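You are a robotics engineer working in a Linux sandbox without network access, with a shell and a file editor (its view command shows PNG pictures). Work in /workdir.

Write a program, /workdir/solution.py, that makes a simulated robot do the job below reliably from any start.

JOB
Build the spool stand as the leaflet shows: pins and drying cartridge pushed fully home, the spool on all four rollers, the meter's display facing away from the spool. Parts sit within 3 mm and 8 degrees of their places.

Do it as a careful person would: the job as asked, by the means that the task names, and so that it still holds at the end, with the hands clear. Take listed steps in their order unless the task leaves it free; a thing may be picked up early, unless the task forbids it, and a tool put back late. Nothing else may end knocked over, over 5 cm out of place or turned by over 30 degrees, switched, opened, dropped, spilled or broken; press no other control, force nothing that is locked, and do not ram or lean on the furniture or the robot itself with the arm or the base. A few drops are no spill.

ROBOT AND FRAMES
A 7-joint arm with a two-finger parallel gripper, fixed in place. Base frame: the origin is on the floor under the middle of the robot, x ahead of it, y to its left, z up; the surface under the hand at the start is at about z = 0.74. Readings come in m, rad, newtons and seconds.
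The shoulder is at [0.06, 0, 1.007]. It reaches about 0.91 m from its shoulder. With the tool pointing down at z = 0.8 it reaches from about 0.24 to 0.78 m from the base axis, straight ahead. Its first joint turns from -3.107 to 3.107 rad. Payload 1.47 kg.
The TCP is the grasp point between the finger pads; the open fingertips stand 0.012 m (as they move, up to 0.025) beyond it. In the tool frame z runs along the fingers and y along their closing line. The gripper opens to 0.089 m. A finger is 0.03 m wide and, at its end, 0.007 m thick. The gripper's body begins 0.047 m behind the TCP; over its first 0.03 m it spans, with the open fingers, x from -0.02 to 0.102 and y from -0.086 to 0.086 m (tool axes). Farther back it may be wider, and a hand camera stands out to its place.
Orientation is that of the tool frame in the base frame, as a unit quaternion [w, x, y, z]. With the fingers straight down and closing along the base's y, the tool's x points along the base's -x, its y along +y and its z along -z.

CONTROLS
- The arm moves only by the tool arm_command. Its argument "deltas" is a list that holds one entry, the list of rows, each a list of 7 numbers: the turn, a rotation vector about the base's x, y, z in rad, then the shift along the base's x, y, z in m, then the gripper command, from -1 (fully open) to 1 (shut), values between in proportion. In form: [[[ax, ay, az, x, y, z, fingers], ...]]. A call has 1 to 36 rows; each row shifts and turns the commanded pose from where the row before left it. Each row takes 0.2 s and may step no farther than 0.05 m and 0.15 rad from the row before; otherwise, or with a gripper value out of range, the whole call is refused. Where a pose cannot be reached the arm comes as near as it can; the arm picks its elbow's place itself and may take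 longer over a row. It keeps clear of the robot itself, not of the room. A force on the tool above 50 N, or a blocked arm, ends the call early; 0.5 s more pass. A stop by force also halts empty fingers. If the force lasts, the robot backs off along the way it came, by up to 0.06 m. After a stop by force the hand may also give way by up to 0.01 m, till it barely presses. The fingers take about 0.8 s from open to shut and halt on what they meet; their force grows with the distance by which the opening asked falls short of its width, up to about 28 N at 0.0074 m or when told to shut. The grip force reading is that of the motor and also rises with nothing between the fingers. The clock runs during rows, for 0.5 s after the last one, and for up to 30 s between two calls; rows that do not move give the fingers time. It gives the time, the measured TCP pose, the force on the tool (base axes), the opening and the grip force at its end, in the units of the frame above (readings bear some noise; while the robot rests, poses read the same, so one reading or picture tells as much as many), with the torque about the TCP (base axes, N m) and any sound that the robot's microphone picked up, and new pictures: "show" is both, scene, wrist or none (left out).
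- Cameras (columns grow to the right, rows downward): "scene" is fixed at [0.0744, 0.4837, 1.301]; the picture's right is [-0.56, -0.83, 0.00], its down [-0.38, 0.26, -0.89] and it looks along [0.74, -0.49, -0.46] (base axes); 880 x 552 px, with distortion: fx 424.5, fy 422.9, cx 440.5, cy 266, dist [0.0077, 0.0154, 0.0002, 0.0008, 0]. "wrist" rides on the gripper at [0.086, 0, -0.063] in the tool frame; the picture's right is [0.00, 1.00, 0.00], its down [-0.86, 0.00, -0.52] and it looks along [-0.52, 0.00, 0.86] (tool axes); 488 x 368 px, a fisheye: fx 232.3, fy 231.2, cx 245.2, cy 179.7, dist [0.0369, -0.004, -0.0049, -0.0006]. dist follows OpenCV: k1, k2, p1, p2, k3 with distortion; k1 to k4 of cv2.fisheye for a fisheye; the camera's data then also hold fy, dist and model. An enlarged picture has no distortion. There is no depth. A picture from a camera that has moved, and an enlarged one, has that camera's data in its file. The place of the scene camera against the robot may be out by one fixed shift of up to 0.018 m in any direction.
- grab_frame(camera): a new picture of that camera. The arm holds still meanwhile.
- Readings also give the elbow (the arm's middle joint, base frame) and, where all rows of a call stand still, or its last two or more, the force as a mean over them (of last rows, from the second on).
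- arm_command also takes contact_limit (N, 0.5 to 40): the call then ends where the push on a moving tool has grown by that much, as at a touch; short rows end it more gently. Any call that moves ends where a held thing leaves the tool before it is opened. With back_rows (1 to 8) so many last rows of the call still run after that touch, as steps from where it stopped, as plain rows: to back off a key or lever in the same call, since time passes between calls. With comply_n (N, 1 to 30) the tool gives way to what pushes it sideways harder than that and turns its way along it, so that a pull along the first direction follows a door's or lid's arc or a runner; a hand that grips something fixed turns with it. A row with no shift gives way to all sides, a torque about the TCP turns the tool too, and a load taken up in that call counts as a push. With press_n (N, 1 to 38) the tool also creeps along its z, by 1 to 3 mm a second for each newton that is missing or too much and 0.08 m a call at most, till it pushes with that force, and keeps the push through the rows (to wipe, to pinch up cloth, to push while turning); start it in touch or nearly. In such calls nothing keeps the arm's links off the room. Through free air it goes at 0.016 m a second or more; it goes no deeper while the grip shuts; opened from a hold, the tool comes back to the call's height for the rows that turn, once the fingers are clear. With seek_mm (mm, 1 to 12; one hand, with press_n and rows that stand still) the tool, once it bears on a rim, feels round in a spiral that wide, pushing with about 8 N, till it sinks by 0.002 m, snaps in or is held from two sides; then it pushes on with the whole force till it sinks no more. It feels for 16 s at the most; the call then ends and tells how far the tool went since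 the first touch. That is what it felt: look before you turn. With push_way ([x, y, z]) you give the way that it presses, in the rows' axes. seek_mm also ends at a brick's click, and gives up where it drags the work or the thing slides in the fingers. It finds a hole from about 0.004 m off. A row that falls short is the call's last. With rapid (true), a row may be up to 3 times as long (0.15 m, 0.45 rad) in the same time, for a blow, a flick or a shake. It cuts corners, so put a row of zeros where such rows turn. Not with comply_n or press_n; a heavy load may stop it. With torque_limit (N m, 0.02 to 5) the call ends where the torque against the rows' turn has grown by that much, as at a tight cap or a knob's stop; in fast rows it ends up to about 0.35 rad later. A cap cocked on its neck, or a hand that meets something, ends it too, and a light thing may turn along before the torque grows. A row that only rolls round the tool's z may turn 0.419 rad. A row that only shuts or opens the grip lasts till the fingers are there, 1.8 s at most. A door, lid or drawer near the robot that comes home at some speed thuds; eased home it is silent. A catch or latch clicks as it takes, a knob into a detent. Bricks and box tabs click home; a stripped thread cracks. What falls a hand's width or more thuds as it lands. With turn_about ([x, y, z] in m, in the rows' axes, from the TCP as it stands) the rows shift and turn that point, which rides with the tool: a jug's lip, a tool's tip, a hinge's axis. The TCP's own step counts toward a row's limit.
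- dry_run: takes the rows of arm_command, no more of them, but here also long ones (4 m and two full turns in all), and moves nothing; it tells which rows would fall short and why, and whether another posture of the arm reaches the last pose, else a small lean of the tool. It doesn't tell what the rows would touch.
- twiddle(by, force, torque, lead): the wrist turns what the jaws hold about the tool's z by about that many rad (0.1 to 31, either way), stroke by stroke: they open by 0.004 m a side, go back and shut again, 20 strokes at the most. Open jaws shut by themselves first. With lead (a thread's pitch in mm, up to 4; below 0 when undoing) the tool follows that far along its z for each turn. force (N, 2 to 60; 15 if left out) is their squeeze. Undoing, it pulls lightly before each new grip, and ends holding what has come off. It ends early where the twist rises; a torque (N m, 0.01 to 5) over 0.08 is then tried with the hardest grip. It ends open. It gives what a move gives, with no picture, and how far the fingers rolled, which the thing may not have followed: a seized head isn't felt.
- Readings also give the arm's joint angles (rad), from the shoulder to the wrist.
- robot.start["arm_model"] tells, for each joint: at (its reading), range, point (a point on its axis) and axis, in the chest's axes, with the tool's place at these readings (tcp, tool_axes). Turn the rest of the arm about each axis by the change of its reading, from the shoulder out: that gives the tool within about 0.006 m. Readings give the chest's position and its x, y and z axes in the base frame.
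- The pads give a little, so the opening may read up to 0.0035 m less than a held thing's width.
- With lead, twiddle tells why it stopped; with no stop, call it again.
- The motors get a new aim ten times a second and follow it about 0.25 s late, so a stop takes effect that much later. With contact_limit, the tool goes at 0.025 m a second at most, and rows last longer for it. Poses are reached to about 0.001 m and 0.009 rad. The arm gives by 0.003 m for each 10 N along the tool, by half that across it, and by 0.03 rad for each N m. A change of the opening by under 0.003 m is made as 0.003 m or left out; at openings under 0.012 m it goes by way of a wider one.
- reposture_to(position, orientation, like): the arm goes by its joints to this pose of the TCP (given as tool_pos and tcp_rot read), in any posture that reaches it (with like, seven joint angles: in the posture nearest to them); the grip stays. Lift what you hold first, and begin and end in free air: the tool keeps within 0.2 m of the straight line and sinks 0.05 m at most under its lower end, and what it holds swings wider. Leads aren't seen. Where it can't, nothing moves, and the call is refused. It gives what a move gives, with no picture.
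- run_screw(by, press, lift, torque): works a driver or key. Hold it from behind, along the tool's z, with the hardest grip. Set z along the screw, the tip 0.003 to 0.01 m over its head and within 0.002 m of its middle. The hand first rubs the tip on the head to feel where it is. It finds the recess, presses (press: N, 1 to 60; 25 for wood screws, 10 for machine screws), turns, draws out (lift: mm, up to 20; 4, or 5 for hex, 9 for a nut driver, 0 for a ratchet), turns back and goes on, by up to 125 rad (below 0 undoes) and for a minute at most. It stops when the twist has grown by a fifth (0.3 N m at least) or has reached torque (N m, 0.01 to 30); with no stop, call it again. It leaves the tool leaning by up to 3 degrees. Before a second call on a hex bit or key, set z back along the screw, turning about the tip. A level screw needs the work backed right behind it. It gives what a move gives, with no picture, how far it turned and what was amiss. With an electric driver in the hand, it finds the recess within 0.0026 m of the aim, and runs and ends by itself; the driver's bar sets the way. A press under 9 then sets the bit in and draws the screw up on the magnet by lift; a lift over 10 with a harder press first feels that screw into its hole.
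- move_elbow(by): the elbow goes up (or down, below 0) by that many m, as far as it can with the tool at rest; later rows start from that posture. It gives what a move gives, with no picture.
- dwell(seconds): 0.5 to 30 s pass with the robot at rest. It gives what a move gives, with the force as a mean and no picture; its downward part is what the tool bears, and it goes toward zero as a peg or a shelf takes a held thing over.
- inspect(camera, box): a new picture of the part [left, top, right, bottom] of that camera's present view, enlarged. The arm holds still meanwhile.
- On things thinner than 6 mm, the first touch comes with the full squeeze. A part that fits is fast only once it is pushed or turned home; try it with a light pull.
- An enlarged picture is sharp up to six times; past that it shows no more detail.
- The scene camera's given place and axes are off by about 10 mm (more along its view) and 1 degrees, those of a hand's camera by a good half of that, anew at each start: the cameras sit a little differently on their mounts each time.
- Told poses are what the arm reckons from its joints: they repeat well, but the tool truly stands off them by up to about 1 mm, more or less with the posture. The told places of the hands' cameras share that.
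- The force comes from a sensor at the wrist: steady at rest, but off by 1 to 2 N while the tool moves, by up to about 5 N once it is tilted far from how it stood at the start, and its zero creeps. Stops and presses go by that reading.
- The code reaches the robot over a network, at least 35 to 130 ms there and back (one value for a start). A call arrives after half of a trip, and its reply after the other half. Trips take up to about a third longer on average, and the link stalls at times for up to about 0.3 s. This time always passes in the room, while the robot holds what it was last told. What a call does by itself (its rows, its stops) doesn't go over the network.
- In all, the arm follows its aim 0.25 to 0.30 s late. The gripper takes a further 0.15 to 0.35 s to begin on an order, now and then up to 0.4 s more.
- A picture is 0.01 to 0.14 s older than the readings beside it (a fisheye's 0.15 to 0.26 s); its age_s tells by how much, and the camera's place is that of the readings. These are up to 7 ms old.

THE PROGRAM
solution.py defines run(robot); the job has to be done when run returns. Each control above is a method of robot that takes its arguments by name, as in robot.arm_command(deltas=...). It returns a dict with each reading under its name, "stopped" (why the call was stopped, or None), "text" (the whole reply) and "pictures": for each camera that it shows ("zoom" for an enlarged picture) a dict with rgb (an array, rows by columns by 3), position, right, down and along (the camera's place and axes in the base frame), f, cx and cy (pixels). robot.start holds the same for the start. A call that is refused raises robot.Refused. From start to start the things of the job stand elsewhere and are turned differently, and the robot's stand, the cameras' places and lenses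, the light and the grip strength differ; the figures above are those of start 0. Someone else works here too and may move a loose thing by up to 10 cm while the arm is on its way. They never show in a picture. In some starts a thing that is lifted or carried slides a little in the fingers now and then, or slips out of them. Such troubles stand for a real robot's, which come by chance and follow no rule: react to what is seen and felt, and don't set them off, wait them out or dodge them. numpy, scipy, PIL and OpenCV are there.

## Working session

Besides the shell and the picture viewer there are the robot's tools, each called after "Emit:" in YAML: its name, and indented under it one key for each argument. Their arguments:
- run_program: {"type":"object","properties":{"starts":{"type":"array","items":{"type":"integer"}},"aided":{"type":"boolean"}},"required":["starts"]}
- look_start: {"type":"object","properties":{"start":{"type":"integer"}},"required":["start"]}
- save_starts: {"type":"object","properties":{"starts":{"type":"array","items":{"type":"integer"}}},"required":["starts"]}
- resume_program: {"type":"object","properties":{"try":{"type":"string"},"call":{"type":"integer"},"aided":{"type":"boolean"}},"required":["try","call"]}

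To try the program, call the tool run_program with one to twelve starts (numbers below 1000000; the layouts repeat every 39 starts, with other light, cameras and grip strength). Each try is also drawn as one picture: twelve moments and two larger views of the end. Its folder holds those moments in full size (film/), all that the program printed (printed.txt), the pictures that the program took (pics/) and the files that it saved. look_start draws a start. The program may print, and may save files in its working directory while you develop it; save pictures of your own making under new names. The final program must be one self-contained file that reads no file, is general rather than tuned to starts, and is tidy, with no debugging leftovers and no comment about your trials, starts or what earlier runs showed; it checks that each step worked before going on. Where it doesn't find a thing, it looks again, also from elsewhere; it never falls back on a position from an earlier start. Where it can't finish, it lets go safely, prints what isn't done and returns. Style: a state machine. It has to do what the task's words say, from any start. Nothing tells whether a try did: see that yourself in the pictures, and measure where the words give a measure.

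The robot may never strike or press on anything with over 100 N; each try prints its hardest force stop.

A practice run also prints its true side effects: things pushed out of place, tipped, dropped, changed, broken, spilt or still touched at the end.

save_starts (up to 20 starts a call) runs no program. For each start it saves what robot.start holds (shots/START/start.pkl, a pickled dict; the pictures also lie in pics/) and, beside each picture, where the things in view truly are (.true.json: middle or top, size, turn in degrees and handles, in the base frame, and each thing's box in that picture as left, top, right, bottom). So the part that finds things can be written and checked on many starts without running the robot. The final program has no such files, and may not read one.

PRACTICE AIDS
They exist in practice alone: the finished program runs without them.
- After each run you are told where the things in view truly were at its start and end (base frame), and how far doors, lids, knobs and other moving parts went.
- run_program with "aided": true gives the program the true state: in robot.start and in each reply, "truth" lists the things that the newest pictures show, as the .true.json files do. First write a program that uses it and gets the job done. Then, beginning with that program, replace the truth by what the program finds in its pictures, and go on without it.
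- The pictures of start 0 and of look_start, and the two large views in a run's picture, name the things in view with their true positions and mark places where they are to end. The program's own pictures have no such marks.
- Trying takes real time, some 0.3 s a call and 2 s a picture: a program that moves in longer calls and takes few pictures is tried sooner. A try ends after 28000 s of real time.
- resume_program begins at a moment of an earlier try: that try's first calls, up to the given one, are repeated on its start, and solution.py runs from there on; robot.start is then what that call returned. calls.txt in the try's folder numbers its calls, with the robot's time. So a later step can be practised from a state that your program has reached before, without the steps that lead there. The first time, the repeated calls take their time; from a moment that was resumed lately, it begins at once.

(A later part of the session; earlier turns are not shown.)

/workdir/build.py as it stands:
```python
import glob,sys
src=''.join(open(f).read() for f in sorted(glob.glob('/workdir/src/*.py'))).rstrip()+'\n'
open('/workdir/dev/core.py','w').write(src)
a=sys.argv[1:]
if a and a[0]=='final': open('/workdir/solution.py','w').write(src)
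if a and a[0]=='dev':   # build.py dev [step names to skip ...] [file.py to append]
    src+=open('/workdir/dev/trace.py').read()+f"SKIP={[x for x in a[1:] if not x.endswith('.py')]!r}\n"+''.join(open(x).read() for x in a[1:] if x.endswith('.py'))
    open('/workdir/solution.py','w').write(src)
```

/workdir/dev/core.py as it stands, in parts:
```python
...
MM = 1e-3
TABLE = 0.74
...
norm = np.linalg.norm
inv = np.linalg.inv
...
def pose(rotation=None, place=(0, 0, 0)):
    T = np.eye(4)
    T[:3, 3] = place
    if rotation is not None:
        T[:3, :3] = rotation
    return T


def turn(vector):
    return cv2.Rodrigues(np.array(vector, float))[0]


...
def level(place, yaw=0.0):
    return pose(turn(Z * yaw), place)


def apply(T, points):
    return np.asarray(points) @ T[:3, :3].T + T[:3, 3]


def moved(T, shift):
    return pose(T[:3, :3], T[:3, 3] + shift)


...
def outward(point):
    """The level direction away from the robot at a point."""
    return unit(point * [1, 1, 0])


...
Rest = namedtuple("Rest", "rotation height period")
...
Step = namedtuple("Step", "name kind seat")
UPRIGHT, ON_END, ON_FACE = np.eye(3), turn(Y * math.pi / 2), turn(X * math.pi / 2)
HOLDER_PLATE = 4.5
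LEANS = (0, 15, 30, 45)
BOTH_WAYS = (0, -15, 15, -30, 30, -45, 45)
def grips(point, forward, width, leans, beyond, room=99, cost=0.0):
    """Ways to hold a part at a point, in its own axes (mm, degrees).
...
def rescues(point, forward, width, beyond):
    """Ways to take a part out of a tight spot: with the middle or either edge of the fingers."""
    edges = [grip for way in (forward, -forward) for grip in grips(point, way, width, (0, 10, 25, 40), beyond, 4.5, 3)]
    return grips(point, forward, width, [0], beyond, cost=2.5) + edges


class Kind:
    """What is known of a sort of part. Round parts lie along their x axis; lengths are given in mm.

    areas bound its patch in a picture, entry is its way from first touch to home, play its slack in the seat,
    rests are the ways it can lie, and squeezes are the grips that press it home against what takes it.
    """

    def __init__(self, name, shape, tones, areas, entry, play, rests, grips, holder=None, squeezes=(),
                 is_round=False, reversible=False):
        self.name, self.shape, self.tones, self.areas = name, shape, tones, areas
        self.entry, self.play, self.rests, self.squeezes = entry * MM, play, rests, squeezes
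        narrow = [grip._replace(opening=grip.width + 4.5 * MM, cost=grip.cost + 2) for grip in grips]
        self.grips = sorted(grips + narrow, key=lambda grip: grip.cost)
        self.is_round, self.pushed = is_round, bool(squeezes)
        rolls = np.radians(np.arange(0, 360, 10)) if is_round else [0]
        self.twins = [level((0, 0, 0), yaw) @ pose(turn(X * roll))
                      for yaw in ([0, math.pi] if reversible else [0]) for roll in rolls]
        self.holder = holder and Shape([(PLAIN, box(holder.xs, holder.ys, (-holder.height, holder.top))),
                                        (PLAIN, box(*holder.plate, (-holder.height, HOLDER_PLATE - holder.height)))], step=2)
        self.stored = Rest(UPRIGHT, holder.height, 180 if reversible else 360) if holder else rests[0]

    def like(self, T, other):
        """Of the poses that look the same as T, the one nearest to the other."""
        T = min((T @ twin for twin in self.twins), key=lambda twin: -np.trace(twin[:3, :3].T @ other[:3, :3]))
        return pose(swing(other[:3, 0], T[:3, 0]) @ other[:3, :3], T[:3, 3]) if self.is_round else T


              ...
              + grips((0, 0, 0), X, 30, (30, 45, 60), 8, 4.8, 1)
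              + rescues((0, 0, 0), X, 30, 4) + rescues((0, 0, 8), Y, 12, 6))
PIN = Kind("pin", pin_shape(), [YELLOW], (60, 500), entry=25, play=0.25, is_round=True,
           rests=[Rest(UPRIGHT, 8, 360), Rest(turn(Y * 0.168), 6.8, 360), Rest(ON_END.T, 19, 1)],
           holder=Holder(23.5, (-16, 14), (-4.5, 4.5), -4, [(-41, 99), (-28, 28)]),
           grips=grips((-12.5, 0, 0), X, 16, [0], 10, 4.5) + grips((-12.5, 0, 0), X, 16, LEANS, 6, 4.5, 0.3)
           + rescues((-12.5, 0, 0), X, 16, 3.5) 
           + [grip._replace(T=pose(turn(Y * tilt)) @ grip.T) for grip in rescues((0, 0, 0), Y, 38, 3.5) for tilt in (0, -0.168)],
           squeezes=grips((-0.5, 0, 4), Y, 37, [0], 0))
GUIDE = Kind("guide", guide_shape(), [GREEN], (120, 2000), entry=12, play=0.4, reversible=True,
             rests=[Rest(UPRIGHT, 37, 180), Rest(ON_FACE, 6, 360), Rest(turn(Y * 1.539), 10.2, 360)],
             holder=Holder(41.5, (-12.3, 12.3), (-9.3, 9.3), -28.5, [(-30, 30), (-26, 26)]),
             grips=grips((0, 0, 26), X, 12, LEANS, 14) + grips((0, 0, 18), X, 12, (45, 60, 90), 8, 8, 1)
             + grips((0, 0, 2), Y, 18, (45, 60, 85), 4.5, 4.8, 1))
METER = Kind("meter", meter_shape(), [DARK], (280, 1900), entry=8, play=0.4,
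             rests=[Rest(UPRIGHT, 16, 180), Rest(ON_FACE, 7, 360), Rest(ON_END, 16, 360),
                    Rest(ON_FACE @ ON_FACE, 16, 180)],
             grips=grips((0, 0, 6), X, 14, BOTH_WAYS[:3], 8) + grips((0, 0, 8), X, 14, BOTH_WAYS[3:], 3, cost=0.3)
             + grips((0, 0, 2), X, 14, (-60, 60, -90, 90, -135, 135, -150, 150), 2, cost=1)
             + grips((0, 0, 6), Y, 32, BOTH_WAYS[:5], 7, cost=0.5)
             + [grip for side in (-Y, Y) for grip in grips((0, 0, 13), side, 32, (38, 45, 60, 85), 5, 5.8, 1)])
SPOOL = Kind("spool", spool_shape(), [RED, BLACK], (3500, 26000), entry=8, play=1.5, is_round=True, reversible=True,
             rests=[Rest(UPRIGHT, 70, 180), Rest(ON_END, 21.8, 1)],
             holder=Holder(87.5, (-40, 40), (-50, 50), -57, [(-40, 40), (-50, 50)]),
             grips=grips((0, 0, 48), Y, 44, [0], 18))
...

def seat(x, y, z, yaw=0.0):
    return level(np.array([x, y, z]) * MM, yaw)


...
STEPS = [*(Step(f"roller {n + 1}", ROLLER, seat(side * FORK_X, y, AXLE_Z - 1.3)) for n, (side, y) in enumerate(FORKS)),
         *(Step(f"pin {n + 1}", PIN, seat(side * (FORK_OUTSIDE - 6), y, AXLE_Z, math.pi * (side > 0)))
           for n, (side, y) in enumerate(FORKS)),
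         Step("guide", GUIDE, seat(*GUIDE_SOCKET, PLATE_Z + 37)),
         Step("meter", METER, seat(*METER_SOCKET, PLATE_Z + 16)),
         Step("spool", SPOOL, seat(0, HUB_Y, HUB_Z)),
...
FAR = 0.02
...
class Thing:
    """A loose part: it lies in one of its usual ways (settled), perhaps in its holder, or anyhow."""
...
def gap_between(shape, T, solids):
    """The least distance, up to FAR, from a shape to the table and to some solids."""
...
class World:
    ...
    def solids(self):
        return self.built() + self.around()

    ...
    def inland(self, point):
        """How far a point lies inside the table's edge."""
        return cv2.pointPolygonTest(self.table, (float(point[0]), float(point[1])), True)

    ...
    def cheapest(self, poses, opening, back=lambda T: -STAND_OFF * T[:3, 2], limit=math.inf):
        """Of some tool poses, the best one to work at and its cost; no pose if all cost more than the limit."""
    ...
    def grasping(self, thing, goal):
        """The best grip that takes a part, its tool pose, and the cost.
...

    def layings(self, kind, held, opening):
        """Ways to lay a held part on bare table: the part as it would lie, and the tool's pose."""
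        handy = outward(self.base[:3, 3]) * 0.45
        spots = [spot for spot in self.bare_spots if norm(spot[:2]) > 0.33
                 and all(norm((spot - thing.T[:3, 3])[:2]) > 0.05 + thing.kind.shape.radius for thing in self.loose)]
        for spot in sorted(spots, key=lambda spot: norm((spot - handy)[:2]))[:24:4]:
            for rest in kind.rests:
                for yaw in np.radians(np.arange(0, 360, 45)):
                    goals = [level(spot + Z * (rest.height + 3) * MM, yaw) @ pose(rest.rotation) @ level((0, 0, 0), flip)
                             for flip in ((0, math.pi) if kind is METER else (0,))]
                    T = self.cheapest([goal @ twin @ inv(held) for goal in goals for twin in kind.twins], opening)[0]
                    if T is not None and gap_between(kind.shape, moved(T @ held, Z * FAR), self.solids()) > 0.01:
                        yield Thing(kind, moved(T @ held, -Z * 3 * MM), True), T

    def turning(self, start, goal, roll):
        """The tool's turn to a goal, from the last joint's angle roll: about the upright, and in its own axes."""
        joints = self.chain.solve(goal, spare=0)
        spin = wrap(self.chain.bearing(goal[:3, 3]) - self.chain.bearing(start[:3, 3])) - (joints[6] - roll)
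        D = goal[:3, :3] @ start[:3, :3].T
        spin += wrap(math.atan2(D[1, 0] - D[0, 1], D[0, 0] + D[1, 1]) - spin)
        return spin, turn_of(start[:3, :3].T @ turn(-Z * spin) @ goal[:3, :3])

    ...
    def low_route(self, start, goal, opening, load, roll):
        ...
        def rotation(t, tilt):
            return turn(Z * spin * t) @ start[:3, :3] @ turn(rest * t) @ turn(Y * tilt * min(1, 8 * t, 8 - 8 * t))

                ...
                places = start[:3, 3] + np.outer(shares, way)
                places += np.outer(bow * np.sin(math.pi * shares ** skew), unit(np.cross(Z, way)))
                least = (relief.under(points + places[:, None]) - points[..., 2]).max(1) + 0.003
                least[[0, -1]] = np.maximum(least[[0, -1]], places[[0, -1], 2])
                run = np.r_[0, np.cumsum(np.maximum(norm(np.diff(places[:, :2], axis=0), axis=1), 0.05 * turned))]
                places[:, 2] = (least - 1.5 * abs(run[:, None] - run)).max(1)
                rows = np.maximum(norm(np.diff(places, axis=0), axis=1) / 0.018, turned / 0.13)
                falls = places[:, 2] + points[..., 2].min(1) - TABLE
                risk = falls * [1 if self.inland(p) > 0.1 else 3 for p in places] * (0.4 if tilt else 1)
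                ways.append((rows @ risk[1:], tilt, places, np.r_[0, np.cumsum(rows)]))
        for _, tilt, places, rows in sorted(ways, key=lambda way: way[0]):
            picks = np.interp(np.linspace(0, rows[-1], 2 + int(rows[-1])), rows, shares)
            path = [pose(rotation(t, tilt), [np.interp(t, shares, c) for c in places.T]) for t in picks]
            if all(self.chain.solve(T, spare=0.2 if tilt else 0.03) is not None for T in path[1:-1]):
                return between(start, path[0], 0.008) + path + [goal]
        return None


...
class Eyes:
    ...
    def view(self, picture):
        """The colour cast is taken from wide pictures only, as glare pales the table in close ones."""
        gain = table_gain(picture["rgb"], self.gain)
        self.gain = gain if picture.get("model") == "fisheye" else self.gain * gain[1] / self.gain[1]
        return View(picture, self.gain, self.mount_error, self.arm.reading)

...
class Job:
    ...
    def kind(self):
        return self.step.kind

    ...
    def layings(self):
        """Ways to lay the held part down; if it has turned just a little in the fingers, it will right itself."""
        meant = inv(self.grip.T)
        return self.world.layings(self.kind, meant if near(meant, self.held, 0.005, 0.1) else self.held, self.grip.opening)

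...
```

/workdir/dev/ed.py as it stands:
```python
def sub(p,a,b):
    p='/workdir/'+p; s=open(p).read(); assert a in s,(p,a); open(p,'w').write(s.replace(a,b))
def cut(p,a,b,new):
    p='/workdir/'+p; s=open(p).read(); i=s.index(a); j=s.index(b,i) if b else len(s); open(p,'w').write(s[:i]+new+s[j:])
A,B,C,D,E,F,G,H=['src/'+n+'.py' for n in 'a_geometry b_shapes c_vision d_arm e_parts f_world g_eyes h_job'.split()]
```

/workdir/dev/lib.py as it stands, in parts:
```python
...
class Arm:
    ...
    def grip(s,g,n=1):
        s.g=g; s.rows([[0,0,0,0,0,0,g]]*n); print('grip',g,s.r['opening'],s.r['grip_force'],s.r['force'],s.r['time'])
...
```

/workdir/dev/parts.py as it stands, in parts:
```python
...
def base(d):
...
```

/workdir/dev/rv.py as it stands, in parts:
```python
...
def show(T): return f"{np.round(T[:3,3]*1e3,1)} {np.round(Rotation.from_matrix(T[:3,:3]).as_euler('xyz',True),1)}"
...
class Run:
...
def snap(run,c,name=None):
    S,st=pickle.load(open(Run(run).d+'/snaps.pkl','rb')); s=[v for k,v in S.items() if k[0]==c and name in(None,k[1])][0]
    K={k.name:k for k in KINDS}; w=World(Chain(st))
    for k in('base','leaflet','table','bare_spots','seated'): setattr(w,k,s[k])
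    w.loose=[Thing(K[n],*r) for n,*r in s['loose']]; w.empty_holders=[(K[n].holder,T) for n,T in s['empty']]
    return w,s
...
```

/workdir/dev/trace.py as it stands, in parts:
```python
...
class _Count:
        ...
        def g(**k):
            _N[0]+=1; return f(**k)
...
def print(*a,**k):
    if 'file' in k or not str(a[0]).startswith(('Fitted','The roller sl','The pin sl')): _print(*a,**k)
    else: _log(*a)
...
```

```bash
cd /workdir; cat > dev/e1.py <<'E'
from ed import *
sub(E,'''class Kind:''','''def lying(rotation, found):
    """Grips that are given for a part as it lies turned, in the part's own axes."""
    return [grip._replace(T=pose(rotation.T) @ grip.T) for grip in found]


class Kind:''')
sub(E,'''UPRIGHT, ON_END, ON_FACE = np.eye(3), turn(Y * math.pi / 2), turn(X * math.pi / 2)
''','''UPRIGHT, ON_END, ON_FACE = np.eye(3), turn(Y * math.pi / 2), turn(X * math.pi / 2)
PIN_LYING, GUIDE_ON_EDGE = turn(Y * 0.168), turn(Y * 1.539)
''')
sub(E,'''rescues((0, 0, 8), Y, 12, 6))
''','''rescues((0, 0, 8), Y, 12, 6)
              + lying(ON_END, rescues((0, 0, 2), X, 30, 4)))
''')
sub(E,"Rest(turn(Y * 0.168), 6.8, 360)","Rest(PIN_LYING, 6.8, 360)")
sub(E,"Rest(turn(Y * 1.539), 10.2, 360)","Rest(GUIDE_ON_EDGE, 10.2, 360)")
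cut(E,'''           + rescues((-12.5, 0, 0), X, 16, 3.5)''','''           squeezes=grips((-0.5''','''           + rescues((-12.5, 0, 0), X, 16, 3.5) + lying(ON_END.T, rescues((0, 0, 13), X, 8, 7))
           + [grip for rotation in (UPRIGHT, PIN_LYING) for grip in lying(rotation, rescues((0, 0, 0), Y, 38, 3.5))],
''')
sub(E,'''grips((0, 0, 2), Y, 18, (45, 60, 85), 4.5, 4.8, 1))
''','''grips((0, 0, 2), Y, 18, (45, 60, 85), 4.5, 4.8, 1)
             + lying(ON_FACE, rescues((0, 0, 2), Y, 18, 4)) + lying(GUIDE_ON_EDGE, rescues((0, 0, 4), X, 12, 5)))
''')
sub(E,'''(38, 45, 60, 85), 5, 5.8, 1)])
''','''(38, 45, 60, 85), 5, 5.8, 1)]
             + [grip for face in (ON_FACE, ON_FACE.T) for grip in lying(face, rescues(face @ Z * 4 + Z * 2, Y, 32, 4))]
             + [grip for end in (ON_END, ON_END.T) for grip in lying(end, rescues(end @ Z * 4 + Z * 9, X, 14, 5))])
''')
sub(E,'''
def seat(''','''

def seat(''')
cut(F,'    def layings(','    def turning(','''    def layings(self, kind, held, opening):
        """Ways to lay a held part on bare table: the part as it would lie, and the tool's pose.

        A pin may be let go with its tip raised, as it then sinks down by itself.
        """
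        handy = outward(self.base[:3, 3]) * 0.45
        spots = [spot for spot in self.bare_spots if norm(spot[:2]) > 0.33 and self.inland(spot) > 0.09
                 and all(norm((spot - thing.T[:3, 3])[:2]) > 0.05 + thing.kind.shape.radius for thing in self.loose)]
        flips = [turn(Z * flip) for flip in ((0, math.pi) if kind is METER else (0,))]
        ways = [(rest, flip, 0) for rest in kind.rests for flip in flips]
        ways.insert(2, *[(kind.rests[1], UPRIGHT, 0.85)]) if kind is PIN else None
        for spot in sorted(spots, key=lambda spot: norm((spot - handy)[:2]))[:24:4]:
            for (rest, flip, raised), yaw in itertools.product(ways, np.radians(np.arange(0, 360, 45))):
                there = level(spot + Z * rest.height * MM, yaw) @ pose(rest.rotation @ flip)
                goal = there @ pose(turn(Y * -raised))
                goal = moved(goal, Z * (TABLE + 0.003 - apply(goal, kind.shape.hull)[:, 2].min()))
                T = self.cheapest([goal @ twin @ inv(held) for twin in kind.twins], opening)[0]
                if T is not None and gap_between(kind.shape, moved(goal, Z * FAR), self.solids()) > 0.01:
                    yield Thing(kind, there, True), T

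''')
sub(F,'''        ways.insert(2, *[(kind.rests[1], UPRIGHT, 0.85)]) if kind is PIN else None
''','''        ways += [(kind.rests[1], UPRIGHT, 0.85)] if kind is PIN else []
''')
sub(F,'''                risk = falls * [1 if self.inland(p) > 0.1 else 3 for p in places] * (0.4 if tilt else 1)
''','''                brink = np.exp([-max(0, self.inland(place)) / 0.05 for place in places])
                risk = (3 * falls + brink) * (0.4 if tilt else 1)
''')
E
PYTHONPATH=dev python3 dev/e1.py; python3 build.py; cd dev; cat > t44.py <<'E'
from lay import *
import time
for run,c in (('034_start59',516),('034_start54',405)):
    w,s=snap(run,c,'set_down'); held=s['held']; print(show(held)); w.seated={k:v for k,v in w.seated.items() if k not in('spool','cartridge')}
    print([(tuple(np.round(t.T[:3,3]*1e3-[0,0,740]).astype(int).tolist()),round(T[2,2],2),round(w.grasping(t,w.goal(STEPS[7]))[2],1)) for t,T in itertools.islice(w.layings(PIN,held,.028),0,14,2)])
for run,c,K,st in (('034_start57',463,PIN,7),('034_start59',512-4,PIN,6),('034_start59',660,GUIDE,8)):
    S,_=pickle.load(open(Run(run).d+'/snaps.pkl','rb')); c=min((k[0] for k in S if k[1]=='choose'),key=lambda x:abs(x-c))
    w,s=snap(run,c,'choose'); w.seated={k:v for k,v in w.seated.items() if k not in('spool','cartridge')}
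    for t in w.loose:
        if t.kind is K: t0=time.time(); g,T,cost=w.grasping(t,w.goal(STEPS[st])); print(run,show(t.T),g and show(inv(g.T)),cost,'%.0fs'%(time.time()-t0))
R=Run('034_start57'); A=[R.view(205),R.view(206)]; R=Run('034_start59'); A+=[R.view(247),R.view(248)]
cv2.imwrite('a.png',np.hstack([cv2.resize(np.clip(v.rgb,0,255).astype(np.uint8),(400,400)) for v in A])[...,::-1])
E
python3 t44.py | sed 's/np.float64//g'
```

```text
[-4.3  1.1 14. ] [-121.3   39.7    1.1]
[((640, -20, 19), (-0.64), (27.3)), ((640, -20, 19), (-0.64), (27.3)), ((640, -20, 19), (-0.64), (27.3)), ((640, -20, 19), (-0.64), (27.3)), ((640, -20, 7), (-1.0), (0.5)), ((640, -20, 7), (-1.0), (0.5)), ((640, -20, 7), (-0.97), (0.4))]
[-3.3 -0.2 14.9] [62.9 40.  -0.3]
[((190, 550, 19), (-0.64), (27.4)), ((190, 550, 19), (-0.64), (27.4)), ((190, 550, 19), (-0.64), (27.4)), ((190, 550, 19), (-0.64), (27.4)), ((190, 550, 7), (-0.97), (3.6)), ((190, 550, 7), (-1.0), (0.8)), ((190, 550, 7), (-1.0), (3.5))]
034_start57 [387.  270.1 761.8] [   2.9  -35.8 -176.4] [-4.6  0.  31.6] [180.  50. 180.] 25.726273919400796 13s
034_start59 [525.6 -18.2 754.2] [  3.8 -23.2 119.9] [-4.6  0.  31.6] [180.  50. 180.] 33.16373140089283 9s
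034_start59 [474.5 186.3 758.7] [  8. -90.  -8.] [-4.6  0.  31.6] [180.  50. 180.] 27.21049884854695 22s
034_start59 [ 411.7 -151.9  750.8] [90.   0.   3.1] None inf 0s
```

```bash
cd /workdir; ls; wc -l src/*.py; cat dev/x_slip.py
```

```text
build.py
dev
pics
runs
shots
solution.py
src
start0
  112 src/a_geometry.py
  207 src/b_shapes.py
  308 src/c_vision.py
  155 src/d_arm.py
  130 src/e_parts.py
  353 src/f_world.py
  195 src/g_eyes.py
  515 src/h_job.py
 1975 total

# practice harness: lets go of chosen parts somewhere on their first carry, to exercise the recovery
_RNG=np.random.default_rng(); _TODO=None; _ARMED=[None]
_PICK=lambda: {*(f"{k} {n}" for k in('roller','pin') for n in _RNG.choice([1,2,3,4],2,replace=False)),_RNG.choice(['guide','meter']),_RNG.choice(['spool','cartridge'])}
_travel,_move,_give=Job.travel,Arm.move,Job.give_up
def _t(self,goal,low=False):
    global _TODO
    if _TODO is None: _TODO=_PICK()
    if low and self.step.name in _TODO:
        _TODO.discard(self.step.name); _ARMED[0]=self.step.name
    return _travel(self,goal,low)
def _m(self,*goals,**k):
    if not _ARMED[0] or len(goals)<8: return _move(self,*goals,**k)
    name,_ARMED[0]=_ARMED[0],None
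    poses=[T for a,b in zip((self.aim,*goals),goals) for T in between(a,b,.04)]
    i=int(_RNG.integers(1,min(len(poses),36)-2)); path,rows=[self.aim],[]
    for n,T in enumerate(poses[:min(i+3,36)]):
        s=np.round(change(path[-1],T),4); path.append(nudged(path[-1],s)); rows.append([*s[3:].tolist(),*s[:3].tolist(),max(-1,self.fingers-(.3 if n>=i else 0))])
    self.reading=self.robot.arm_command(deltas=[rows]); self.aim=self.tool; self.fingers=rows[-1][-1]
    _log('   HARNESS let go of',name,i,len(poses),self.tool[:3,3]); print('let go:',name,i,len(poses),np.round(self.tool[:3,3],3)); return False
def _g(self):
    if self.step is None or self.world.base is None: return _give(self)
    print('SKIPPED',self.step.name); _give(self); self.world.seated[self.step.name]=self.step.seat; self.tries.clear()
    if self.step.kind in (ROLLER,PIN): SKIP.extend(['spool','cartridge'])
    self.missing_parts=getattr(self,'missing_parts',0)+1
    return self.choose if self.missing_parts<3 and self.step.kind is not SPOOL else self.park
_g.__name__='give_up'
Job.travel,Arm.move,Job.give_up=_t,_m,_g
```

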